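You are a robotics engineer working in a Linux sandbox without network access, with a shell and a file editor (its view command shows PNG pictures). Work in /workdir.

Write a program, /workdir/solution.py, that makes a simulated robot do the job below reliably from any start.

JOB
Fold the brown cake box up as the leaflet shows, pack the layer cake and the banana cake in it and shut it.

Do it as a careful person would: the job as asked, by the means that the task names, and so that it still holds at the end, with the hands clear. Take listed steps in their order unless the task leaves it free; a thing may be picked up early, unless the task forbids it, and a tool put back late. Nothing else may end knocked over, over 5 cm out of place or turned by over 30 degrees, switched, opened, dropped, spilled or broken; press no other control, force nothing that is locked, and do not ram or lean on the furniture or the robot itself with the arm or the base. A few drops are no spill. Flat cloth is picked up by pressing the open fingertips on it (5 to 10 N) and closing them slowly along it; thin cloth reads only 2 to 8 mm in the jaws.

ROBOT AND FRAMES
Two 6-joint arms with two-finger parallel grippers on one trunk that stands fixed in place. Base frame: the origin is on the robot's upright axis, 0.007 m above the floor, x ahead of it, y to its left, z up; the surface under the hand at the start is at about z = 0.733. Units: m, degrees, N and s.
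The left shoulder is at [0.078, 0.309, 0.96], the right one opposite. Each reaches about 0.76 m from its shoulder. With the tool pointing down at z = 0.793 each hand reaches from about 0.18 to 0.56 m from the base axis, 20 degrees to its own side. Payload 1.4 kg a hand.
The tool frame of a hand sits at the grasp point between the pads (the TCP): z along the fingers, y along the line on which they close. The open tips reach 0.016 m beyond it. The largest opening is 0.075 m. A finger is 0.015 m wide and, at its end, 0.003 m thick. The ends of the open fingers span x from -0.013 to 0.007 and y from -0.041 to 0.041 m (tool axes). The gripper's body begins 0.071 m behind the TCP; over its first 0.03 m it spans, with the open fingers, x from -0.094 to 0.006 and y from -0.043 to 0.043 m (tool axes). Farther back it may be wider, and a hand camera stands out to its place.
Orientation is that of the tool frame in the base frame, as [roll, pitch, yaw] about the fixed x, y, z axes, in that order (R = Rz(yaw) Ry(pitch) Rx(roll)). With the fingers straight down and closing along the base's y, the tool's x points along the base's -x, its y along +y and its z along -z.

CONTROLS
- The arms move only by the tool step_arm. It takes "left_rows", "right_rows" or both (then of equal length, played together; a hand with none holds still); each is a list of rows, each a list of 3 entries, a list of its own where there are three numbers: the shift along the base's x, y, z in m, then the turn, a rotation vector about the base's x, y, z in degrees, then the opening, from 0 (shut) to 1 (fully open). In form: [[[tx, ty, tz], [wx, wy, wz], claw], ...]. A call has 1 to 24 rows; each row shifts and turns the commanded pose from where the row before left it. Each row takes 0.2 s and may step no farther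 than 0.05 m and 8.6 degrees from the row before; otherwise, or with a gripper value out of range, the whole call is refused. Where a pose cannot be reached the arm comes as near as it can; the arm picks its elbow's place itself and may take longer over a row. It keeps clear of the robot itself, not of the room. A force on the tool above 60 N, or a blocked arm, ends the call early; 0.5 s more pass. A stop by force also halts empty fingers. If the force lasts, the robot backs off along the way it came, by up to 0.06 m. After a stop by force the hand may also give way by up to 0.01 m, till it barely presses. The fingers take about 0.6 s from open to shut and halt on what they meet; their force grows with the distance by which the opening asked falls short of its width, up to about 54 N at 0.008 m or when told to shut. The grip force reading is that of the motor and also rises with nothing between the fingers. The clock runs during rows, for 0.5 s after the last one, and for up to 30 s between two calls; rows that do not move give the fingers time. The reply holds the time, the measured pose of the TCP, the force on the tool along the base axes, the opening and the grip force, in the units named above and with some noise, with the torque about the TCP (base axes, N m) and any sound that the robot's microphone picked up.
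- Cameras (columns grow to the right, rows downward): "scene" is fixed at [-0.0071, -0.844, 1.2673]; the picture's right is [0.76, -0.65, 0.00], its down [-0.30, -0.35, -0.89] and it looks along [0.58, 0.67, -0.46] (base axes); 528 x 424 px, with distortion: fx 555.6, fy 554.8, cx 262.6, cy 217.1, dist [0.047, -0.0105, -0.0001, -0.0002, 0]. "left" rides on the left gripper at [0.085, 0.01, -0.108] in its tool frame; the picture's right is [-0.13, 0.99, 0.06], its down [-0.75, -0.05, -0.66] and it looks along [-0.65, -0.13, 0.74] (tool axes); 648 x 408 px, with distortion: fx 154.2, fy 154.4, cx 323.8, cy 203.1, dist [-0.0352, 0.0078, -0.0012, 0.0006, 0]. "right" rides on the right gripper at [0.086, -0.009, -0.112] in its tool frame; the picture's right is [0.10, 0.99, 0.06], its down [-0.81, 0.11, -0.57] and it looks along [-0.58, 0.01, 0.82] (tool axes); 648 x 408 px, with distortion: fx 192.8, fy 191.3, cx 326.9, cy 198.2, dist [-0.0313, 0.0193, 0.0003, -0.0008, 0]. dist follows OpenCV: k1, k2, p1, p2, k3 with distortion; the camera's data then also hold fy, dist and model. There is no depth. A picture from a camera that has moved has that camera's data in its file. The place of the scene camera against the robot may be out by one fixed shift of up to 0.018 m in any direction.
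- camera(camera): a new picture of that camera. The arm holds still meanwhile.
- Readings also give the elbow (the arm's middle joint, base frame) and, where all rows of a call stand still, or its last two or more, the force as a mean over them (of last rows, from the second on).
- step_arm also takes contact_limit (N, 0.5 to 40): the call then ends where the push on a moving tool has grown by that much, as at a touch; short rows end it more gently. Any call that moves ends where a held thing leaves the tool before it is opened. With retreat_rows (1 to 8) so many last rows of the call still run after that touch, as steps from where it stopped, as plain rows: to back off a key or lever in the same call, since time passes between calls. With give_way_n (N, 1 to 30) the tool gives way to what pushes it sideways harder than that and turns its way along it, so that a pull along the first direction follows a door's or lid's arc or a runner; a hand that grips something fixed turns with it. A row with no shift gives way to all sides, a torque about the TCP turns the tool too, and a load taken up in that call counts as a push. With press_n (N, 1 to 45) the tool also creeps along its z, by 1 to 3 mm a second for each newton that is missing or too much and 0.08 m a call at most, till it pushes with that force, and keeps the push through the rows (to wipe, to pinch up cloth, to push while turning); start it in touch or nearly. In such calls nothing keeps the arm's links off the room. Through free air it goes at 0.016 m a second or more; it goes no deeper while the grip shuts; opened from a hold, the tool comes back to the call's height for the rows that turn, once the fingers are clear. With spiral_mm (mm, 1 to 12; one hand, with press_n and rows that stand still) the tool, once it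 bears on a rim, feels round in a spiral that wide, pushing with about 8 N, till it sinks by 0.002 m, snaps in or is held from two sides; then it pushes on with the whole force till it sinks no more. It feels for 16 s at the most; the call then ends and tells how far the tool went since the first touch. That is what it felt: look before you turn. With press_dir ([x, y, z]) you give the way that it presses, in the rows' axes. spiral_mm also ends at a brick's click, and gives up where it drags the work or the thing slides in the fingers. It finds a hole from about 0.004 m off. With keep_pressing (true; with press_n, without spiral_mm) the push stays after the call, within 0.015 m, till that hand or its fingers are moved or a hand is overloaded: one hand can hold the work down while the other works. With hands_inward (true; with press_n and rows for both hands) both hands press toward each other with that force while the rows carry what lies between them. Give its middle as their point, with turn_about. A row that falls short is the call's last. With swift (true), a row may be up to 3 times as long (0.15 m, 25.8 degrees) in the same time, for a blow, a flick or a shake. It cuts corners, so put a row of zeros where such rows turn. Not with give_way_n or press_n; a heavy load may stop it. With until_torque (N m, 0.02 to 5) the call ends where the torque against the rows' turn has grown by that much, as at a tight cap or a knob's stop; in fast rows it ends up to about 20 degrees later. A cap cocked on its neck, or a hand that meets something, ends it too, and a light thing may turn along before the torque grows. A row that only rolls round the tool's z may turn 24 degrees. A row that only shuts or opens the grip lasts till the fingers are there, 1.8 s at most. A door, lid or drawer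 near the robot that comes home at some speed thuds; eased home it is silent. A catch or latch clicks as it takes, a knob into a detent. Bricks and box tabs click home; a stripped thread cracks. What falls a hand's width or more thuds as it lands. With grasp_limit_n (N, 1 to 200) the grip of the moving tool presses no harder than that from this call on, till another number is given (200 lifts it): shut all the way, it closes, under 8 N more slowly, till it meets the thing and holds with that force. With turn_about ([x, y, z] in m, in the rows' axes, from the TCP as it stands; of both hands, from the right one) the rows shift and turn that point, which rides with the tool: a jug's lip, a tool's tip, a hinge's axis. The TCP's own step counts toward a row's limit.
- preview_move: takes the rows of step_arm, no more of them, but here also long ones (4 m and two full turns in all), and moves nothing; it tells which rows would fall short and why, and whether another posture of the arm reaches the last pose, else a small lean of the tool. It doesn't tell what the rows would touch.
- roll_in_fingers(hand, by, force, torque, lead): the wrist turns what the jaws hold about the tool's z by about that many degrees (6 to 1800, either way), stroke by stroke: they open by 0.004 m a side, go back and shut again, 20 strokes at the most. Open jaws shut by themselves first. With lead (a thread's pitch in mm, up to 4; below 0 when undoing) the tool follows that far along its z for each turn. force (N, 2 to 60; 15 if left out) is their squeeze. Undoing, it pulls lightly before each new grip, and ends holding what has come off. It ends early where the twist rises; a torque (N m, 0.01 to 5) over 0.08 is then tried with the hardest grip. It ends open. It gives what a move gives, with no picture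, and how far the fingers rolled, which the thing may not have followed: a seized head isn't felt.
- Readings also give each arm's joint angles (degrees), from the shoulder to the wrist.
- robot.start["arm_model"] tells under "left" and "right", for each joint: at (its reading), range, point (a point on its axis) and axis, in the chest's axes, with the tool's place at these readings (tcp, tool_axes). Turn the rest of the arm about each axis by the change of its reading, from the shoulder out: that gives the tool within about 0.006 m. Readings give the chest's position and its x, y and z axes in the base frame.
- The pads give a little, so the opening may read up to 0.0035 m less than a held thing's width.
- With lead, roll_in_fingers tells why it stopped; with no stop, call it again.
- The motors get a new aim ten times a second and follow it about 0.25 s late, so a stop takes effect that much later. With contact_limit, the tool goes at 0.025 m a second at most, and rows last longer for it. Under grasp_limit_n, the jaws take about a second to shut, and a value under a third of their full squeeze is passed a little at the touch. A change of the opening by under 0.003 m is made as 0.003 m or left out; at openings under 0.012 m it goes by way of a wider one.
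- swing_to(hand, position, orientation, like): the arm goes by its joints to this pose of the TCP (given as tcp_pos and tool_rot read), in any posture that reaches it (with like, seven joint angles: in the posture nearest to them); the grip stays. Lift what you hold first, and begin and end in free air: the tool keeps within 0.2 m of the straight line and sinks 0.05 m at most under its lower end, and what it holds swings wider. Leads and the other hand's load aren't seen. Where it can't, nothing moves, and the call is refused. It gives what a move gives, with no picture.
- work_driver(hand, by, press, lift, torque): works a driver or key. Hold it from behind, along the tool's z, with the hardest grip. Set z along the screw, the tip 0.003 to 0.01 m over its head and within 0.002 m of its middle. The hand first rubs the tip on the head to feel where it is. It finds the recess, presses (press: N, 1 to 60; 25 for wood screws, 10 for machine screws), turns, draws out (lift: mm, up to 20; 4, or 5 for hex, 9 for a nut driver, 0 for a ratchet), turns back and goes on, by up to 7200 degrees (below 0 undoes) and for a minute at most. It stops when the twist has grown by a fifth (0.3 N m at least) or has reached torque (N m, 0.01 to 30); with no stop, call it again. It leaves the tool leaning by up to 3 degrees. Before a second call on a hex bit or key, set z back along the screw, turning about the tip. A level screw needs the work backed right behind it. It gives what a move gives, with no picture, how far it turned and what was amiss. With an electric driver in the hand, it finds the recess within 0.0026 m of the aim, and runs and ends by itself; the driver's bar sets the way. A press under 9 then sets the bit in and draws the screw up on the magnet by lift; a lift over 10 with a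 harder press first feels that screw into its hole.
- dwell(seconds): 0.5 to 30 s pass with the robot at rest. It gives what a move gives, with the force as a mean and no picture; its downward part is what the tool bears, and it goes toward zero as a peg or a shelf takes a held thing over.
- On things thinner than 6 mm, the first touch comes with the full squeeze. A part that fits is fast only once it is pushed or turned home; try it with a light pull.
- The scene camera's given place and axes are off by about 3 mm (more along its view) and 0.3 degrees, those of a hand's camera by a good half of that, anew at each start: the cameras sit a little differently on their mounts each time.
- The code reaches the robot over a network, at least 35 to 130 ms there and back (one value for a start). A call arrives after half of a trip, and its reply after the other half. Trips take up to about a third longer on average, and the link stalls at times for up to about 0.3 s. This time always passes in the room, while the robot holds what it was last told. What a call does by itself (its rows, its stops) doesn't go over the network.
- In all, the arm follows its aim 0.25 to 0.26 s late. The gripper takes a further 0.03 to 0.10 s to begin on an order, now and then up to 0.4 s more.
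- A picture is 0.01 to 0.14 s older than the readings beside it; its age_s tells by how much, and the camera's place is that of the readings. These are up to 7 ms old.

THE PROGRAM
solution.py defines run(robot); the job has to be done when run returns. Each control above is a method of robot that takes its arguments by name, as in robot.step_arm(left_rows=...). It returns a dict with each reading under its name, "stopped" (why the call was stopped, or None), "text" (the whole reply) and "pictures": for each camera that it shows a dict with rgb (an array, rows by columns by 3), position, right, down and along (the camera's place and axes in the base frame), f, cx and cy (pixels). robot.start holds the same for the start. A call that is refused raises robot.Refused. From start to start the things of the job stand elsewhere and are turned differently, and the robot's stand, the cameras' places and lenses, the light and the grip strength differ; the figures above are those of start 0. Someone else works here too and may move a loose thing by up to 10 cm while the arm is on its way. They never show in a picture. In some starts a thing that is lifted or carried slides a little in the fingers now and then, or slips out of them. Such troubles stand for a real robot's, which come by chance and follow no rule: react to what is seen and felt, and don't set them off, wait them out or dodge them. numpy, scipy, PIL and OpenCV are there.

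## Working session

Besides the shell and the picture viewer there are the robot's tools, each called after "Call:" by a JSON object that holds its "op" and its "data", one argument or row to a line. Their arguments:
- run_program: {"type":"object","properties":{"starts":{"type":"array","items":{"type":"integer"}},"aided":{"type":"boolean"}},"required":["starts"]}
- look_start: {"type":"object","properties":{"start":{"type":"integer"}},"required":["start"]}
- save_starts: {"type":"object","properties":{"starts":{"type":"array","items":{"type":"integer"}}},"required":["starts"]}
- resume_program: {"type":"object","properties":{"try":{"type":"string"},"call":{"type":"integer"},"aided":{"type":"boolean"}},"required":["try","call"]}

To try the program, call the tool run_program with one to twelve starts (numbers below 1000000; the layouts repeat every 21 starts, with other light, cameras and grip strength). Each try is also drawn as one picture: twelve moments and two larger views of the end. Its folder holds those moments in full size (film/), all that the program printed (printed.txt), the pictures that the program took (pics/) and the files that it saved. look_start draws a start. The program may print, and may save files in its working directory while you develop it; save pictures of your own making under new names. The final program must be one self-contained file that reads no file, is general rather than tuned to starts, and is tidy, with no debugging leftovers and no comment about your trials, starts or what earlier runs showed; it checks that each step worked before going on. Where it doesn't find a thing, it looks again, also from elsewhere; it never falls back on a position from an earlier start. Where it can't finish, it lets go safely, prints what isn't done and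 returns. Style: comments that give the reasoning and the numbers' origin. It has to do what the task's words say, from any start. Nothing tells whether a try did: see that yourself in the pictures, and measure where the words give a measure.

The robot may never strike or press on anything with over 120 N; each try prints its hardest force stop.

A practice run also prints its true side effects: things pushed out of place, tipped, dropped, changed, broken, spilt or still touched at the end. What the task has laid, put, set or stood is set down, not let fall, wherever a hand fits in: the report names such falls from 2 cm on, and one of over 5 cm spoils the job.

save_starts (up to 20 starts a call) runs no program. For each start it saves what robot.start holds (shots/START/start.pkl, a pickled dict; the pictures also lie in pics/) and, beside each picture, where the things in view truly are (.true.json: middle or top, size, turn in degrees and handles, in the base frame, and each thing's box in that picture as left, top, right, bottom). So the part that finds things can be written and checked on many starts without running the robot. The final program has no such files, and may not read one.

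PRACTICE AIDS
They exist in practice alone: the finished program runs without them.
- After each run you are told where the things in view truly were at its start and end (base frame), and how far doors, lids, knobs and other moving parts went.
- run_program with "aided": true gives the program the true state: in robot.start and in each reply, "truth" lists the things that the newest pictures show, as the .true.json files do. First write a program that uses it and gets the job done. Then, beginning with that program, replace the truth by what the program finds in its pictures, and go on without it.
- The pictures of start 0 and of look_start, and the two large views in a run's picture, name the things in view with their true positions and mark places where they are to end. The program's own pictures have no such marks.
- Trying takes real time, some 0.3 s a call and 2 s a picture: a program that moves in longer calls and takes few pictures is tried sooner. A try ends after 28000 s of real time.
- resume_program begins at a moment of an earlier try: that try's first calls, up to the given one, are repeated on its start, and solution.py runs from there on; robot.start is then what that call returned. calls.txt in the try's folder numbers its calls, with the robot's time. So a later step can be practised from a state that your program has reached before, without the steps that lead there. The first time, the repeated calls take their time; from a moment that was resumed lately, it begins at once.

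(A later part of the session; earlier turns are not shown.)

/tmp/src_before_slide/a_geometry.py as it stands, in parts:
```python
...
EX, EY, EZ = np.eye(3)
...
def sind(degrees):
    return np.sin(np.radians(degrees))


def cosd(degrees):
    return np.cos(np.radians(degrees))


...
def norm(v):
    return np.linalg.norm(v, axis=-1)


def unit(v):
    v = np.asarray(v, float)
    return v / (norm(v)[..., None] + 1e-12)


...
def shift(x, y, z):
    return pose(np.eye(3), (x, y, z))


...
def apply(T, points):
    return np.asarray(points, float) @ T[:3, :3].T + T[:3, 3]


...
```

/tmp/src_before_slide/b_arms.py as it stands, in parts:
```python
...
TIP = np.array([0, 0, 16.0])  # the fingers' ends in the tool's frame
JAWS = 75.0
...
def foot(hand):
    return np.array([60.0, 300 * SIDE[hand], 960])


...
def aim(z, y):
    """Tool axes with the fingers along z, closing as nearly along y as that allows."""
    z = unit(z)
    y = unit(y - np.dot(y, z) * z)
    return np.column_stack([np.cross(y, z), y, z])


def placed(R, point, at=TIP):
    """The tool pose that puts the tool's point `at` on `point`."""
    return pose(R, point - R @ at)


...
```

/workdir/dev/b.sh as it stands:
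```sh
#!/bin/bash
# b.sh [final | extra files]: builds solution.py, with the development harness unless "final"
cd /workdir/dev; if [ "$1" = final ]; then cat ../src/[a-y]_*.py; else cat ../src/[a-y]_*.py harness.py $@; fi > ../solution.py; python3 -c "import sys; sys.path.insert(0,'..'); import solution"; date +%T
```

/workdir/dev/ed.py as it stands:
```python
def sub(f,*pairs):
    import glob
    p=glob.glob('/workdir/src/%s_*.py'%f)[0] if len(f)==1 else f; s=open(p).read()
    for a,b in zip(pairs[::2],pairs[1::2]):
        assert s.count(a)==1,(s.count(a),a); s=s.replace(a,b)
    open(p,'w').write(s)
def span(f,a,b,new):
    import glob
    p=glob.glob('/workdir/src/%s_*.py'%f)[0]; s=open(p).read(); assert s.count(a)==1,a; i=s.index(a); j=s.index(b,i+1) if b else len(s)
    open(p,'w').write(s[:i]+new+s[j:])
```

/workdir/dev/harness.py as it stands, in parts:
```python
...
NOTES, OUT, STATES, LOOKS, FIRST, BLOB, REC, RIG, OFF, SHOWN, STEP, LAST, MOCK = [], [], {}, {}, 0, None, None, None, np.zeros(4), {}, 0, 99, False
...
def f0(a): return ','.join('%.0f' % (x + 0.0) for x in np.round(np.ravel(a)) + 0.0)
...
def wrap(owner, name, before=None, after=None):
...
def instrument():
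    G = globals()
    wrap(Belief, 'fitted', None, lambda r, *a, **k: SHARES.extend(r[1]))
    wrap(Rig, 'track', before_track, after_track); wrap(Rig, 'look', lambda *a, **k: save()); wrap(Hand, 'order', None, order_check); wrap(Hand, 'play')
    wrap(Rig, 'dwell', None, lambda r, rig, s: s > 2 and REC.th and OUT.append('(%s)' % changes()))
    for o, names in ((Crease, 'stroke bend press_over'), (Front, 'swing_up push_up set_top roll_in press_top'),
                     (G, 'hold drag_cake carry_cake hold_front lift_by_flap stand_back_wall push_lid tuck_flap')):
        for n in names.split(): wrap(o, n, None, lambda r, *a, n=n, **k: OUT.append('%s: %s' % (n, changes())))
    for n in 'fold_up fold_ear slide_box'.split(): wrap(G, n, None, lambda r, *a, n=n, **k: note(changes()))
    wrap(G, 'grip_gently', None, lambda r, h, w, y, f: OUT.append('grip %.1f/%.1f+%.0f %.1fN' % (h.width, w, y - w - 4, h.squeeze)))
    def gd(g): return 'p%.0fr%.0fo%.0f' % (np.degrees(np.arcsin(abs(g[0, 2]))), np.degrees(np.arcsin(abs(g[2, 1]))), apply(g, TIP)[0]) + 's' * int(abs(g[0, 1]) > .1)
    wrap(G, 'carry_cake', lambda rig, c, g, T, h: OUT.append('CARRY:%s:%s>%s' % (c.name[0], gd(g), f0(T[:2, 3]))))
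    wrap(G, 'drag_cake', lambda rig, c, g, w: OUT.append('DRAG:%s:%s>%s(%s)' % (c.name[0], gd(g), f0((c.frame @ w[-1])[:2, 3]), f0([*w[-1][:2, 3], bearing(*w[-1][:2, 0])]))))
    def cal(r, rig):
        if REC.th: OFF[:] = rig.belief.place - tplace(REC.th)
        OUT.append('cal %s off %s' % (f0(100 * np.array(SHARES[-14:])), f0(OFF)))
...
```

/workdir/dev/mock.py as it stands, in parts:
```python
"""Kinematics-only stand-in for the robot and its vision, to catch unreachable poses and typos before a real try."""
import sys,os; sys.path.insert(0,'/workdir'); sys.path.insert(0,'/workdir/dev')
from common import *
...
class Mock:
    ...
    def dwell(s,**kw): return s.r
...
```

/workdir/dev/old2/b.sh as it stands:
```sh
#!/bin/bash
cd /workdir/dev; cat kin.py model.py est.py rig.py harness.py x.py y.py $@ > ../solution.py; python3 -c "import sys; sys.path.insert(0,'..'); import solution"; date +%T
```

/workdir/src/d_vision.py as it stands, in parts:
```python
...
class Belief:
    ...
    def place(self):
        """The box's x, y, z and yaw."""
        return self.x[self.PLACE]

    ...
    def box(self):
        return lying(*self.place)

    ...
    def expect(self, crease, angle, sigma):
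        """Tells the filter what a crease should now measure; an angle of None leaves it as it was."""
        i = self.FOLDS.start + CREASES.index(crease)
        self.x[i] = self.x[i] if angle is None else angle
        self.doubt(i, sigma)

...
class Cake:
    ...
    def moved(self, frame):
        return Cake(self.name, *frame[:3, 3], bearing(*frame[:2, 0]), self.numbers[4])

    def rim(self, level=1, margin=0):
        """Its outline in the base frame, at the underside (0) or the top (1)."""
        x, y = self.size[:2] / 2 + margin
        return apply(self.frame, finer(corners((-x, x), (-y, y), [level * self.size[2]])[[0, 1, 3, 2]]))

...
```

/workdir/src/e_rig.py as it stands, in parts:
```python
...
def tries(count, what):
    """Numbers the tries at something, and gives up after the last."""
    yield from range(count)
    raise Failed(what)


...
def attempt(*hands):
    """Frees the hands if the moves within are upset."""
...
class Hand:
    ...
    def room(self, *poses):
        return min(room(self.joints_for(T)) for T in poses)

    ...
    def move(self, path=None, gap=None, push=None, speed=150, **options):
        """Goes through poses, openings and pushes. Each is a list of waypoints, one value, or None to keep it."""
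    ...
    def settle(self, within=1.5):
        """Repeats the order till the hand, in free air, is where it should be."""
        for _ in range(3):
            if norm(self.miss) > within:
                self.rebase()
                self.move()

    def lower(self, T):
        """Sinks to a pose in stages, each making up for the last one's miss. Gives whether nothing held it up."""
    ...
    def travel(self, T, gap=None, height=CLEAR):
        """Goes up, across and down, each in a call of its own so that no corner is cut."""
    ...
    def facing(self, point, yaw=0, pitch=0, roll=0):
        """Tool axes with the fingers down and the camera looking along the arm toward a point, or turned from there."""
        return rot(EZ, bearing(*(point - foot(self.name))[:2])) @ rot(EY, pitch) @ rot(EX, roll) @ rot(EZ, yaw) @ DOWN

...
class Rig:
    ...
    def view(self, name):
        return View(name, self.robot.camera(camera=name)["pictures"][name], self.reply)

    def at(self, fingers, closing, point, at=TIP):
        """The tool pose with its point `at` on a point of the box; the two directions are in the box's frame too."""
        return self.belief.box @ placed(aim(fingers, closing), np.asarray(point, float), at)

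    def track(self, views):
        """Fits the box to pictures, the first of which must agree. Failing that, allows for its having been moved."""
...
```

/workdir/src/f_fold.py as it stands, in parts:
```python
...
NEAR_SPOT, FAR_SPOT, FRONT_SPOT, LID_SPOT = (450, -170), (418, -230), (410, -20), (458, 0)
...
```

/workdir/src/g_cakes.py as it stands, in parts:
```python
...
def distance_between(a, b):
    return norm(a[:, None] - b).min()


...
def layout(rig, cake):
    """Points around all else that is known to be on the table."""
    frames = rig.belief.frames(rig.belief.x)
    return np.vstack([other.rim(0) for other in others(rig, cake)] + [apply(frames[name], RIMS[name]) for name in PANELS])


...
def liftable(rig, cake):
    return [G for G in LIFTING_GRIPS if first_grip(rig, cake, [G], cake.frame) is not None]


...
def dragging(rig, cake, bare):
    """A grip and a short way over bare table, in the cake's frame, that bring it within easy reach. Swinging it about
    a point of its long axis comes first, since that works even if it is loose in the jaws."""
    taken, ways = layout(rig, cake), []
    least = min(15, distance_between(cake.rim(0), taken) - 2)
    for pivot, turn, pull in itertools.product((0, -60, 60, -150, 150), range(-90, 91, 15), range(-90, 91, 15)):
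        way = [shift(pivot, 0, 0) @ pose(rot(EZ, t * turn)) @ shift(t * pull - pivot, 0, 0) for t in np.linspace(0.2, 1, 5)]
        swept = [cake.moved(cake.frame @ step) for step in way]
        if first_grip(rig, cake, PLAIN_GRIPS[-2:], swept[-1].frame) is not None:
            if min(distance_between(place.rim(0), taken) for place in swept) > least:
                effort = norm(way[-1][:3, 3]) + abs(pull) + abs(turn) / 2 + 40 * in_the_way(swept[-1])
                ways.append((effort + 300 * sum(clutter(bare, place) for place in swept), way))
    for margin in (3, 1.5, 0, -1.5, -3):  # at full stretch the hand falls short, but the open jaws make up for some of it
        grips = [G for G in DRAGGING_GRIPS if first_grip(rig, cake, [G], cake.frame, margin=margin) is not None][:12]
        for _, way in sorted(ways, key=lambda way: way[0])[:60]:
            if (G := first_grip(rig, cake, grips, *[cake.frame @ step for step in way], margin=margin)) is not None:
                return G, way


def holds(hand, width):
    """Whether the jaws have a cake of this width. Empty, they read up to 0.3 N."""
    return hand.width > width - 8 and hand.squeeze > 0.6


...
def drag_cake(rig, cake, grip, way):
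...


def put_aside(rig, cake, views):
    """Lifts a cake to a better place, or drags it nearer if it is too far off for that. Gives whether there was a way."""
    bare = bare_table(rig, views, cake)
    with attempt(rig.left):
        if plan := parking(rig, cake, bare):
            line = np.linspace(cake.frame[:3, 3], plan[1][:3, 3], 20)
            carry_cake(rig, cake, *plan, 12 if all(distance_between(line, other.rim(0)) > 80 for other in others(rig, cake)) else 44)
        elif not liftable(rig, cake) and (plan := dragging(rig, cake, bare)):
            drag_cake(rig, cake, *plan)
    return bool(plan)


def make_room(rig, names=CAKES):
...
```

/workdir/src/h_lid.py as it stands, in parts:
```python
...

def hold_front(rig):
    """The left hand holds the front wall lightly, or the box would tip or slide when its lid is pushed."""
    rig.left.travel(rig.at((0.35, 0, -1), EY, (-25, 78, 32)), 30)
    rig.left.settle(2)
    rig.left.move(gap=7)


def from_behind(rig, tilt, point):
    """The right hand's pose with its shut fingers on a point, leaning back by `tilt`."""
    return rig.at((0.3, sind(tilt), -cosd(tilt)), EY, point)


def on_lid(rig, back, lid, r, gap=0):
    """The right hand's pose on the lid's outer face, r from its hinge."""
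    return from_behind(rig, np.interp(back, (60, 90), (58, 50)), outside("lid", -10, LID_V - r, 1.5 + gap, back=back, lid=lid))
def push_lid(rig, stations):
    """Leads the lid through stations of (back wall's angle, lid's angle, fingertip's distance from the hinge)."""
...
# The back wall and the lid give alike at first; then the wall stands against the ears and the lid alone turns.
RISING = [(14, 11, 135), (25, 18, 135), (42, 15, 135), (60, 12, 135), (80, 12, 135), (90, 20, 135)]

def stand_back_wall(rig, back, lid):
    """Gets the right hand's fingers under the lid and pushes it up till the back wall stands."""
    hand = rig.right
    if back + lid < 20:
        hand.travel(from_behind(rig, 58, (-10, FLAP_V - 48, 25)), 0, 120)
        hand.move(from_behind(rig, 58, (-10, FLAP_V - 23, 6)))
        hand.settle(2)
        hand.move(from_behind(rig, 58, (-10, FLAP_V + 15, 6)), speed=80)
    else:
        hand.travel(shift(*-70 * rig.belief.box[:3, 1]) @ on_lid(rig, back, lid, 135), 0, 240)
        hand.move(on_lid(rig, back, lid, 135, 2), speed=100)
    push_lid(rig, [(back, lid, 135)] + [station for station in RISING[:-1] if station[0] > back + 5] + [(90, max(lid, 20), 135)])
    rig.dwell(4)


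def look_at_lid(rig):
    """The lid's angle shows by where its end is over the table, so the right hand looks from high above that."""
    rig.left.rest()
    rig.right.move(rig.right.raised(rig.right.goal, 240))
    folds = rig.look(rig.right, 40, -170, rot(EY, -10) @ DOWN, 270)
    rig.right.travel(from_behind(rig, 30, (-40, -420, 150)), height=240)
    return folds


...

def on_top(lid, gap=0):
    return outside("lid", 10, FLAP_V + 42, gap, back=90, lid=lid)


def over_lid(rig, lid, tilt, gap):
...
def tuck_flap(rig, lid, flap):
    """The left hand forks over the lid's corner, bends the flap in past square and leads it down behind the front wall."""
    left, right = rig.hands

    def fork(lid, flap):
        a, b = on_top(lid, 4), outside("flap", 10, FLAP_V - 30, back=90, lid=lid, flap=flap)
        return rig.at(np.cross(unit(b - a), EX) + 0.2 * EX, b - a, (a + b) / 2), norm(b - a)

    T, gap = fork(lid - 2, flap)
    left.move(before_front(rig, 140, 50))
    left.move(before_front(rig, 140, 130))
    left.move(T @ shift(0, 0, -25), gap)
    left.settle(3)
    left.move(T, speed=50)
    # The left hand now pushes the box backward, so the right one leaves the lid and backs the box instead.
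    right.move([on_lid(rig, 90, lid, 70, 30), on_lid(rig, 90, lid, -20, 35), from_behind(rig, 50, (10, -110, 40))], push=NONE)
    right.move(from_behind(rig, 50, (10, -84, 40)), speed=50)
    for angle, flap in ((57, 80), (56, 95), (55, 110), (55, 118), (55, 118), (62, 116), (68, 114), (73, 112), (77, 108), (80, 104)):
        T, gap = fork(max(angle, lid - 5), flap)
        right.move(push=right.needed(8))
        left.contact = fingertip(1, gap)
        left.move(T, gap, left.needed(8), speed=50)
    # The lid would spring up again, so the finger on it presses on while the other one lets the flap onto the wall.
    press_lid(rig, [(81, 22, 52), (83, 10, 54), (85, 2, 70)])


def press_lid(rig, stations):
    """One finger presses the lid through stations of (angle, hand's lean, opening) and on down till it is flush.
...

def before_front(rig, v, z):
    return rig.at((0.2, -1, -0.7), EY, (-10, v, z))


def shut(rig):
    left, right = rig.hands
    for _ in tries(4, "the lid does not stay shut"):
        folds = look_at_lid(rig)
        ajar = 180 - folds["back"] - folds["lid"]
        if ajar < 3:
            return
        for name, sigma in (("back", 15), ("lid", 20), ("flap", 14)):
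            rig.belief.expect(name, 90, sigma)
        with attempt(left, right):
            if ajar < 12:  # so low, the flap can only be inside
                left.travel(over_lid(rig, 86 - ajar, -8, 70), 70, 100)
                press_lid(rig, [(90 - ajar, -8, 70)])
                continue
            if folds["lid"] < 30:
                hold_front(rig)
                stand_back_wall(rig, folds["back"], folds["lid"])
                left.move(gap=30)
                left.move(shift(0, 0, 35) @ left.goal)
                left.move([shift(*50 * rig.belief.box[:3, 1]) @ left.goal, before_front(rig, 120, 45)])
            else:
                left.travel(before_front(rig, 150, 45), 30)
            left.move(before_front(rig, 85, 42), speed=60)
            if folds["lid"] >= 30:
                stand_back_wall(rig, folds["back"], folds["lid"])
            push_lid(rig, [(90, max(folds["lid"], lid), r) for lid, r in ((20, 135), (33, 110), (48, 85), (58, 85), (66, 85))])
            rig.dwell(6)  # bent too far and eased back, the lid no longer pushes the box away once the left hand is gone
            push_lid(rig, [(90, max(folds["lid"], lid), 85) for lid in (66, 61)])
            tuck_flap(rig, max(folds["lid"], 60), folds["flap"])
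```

```bash
cd /workdir/dev && cat > /tmp/e.py <<'E'
import sys; sys.path.insert(0,'/workdir/dev')
from ed import *
span('h','def hold_front','def from_behind','''def hold_front(rig):
    """The left hand holds the front wall lightly, or the box would tip or slide when its lid is pushed.
    It leads a box that has strayed back to its spot, since only there can the right arm get behind it."""
    hand, grip = rig.left, placed(aim((0.35, 0, -1), EY), np.array([-25, 78, 32]))
    hand.travel(rig.belief.box @ grip, 30)
    hand.settle(2)
    hand.move(gap=7)
    if norm(rig.belief.place[:2] - LID_SPOT) > 30 or abs(rig.belief.place[3]) > 10:
        rig.belief.place[[0, 1, 3]] = *LID_SPOT, 0
        hand.move(rig.belief.box @ grip, speed=60)
        hand.settle(2)


''')
sub('h','(80, 12, 135), (90, 20, 135)]','(80, 12, 135)]',
'''    push_lid(rig, [(back, lid, 135)] + [station for station in RISING[:-1] if station[0] > back + 5] + [(90, max(lid, 20), 135)])
''','''    ahead = [station for station in RISING if sum(station[:2]) > back + lid + 8]
    push_lid(rig, [(back, lid, 135), *ahead, (90, max(back + lid - 90, 20), 135)])
''','''    rig.right.travel(from_behind(rig, 30, (-40, -420, 150)), height=240)
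''','''    rig.right.travel(placed(aim((0.3, 0.5, -0.87), EY), np.r_[LID_SPOT, rig.belief.place[2]] + (-40, -420, 150)), height=240)
''','''    left.move(before_front(rig, 140, 50))
    left.move(before_front(rig, 140, 130))
    left.move(T @''','''    left.move(T @''')
span('h','def before_front',None,'''def shut(rig):
    for _ in tries(5, "the lid does not stay shut"):
        folds = look_at_lid(rig)
        ajar = 180 - folds["back"] - folds["lid"]
        if ajar < 3:
            return
        with attempt(*rig.hands):
            if ajar < 12:  # so low, the flap can only be inside
                rig.left.travel(over_lid(rig, 86 - ajar, -8, 70), 70, 100)
                press_lid(rig, [(90 - ajar, -8, 70)])
            else:
                tuck_flap(rig, lower_lid(rig, folds["back"], folds["lid"]), folds["flap"])
        for name, sigma in (("back", 15), ("lid", 20), ("flap", 14)):
            rig.belief.expect(name, 90, sigma)
''')
sub('h','def on_top(','''def before_front(rig, v, z):
    return rig.at((0.2, -1, -0.7), EY, (-10, v, z))


def lower_lid(rig, back, lid):
    """Bends the lid down till the right hand alone can keep it so, with the flap still well above the front wall.
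    Up to then the box would slide off, so the left hand stops it. Gives the lid's angle."""
    left, upright = rig.left, back + lid < 100
    if upright:
        hold_front(rig)
        stand_back_wall(rig, back, lid)
        left.move(gap=30)
        left.move(shift(0, 0, 45) @ left.goal)
        left.move([shift(*60 * rig.belief.box[:3, 1]) @ left.goal, before_front(rig, 135, 40)], [30, 0])
    else:
        left.travel(before_front(rig, 150, 40), 0)
    left.move(before_front(rig, 84, 36), speed=60)
    left.settle(2)
    if not upright:
        stand_back_wall(rig, back, lid)
    push_lid(rig, [(90, max(back + lid - 90, angle), r) for angle, r in ((20, 135), (33, 110), (48, 85), (58, 85), (66, 85))])
    rig.dwell(6)
    left.move(before_front(rig, 140, 50))
    left.move(before_front(rig, 140, 130), JAWS)
    rig.belief.expect("back", 89, 2)
    rig.belief.expect("lid", max(back + lid - 90, 66), 8)
    rig.track([rig.view("left"), rig.view("scene")])
    return rig.belief.folds["lid"]


def on_top(''','fork(lid - 2, flap)','fork(lid - 7, flap)','max(angle, lid - 5)','max(angle, lid - 13)','on_lid(rig, 90, lid, 70, 30), on_lid(rig, 90, lid, -20, 35)','on_lid(rig, 90, lid - 6, 70, 30), on_lid(rig, 90, lid - 6, -20, 35)')
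sub('g','''    for margin in (3, 1.5, 0, -1.5, -3):  # at full stretch the hand falls short, but the open jaws make up for some of it
''','''    for margin in (3, 2):  # near full stretch the hand falls short, but the open jaws make up for some of it
''','''def holds(hand''','''def raking(rig, cake):
    """For a cake beyond all grips: poses that hook the shut fingers 12 deep over its far side and draw it 50 nearer.
    Leaning gives them the reach, and up to 60 degrees the cake slides rather than let them ride over it."""
    middle = cake.frame[:3, 3]
    away = unit((middle - foot("left")) * (1, 1, 0))
    if distance_between(cake.rim(0) - 30 * away, layout(rig, cake)) > 25:
        edge = middle + away / np.abs(2 * away @ cake.frame[:3, :3] / cake.size).max() + (cake.size[2] - 12) * EZ
        for lean, yaw in itertools.product(range(39, 61, 3), (108, -108)):
            slope = sind(lean + 9) / cosd(lean + 9)  # a finger's back tapers by 9 degrees
            way = [placed(rig.left.facing(middle, yaw, -lean), edge + (12 * slope + 8) * away),
                   placed(rig.left.facing(middle, yaw, 12 - lean), edge - 38 * away)]
            if rig.left.room(*way) > 2:
                return way


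def holds(hand''','''def put_aside(''','''def rake_cake(rig, hooked, drawn):
    rig.left.travel(shift(0, 0, 25) @ hooked, 0, 50)
    rig.left.settle(3)
    rig.left.lower(hooked)
    rig.left.move(drawn, speed=40)
    rig.left.move(shift(0, 0, 40) @ drawn, speed=80)


def put_aside(''','''            drag_cake(rig, cake, *plan)
''','''            drag_cake(rig, cake, *plan)
        elif not liftable(rig, cake) and (plan := raking(rig, cake)):
            rake_cake(rig, *plan)
''')
sub('/workdir/dev/harness.py',"'hold drag_cake carry_cake","'hold rake_cake drag_cake carry_cake","    def cal(r, rig):","""    def rake(rig, a, b):
        OUT.append('DRAG:RAKE%.0f>%s' % (np.degrees(np.arccos(-a[2, 2])), f0(apply(a, TIP))))
        if MOCK:
            c = min(rig.cakes.values(), key=lambda c: norm(c.frame[:3, 3] - a[:3, 3])); rig.cakes[c.name] = c.moved(shift(*50 * unit((b - a)[:3, 3] * (1, 1, 0))) @ c.frame)
    wrap(G, 'rake_cake', rake)
    def cal(r, rig):""")
E
python3 /tmp/e.py && ./b.sh && for n in 0 2 3 4 5 11 13 16; do echo $n; done | xargs -P2 -I{} ./py mock.py {} | grep -v "is folded" | cut -c1-300
```

```text
11:21:21
2 967 146 DRAG:l:p30r25o40>668,227(32,-32,-45) CARRY:b:p20r0o0>600,320 cpu 9
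0 970 149 CARRY:b:p25r0o0>610,290 DRAG:RAKE57>773,131,753 DRAG:l:p30r25o20>651,162(8,13,60) cpu 11
3 871 146 CARRY:b:p20r0o0>600,245 DRAG:l:p45r0o20>649,137(-8,-30,-30) cpu 9
4 955 150 CARRY:b:p20r0o0>600,275 DRAG:l:p15r18o0>594,111(0,0,-30) CARRY:l:p35r0o0>600,170 cpu 10
5 906 146 CARRY:l:p20r0o0>600,275 DRAG:b:p40r25o-20>641,128(0,15,-90) cpu 9
11 879 142 DRAG:b:p30r18o20>646,283(0,0,-90) cpu 9
13 985 150 CARRY:b:p20r0o0>600,260 DRAG:l:p30r25o0>623,88(-5,-37,30) CARRY:l:p35r0o0>610,155 cpu 9
16 947 150 CARRY:l:p20r0o0>600,260 DRAG:b:p30r25o0>628,110(-8,-13,60) CARRY:b:p35r0o0>610,155 cpu 10
```

```bash
cd /workdir/dev && python3 - <<'E'
import sys; sys.path.insert(0,'/workdir/dev')
from ed import *
sub('h','''    return rig.belief.folds["lid"]
''','''    return rig.belief.folds["back"] + rig.belief.folds["lid"] - 90
''')
E
./b.sh
```

```text
11:22:17
```

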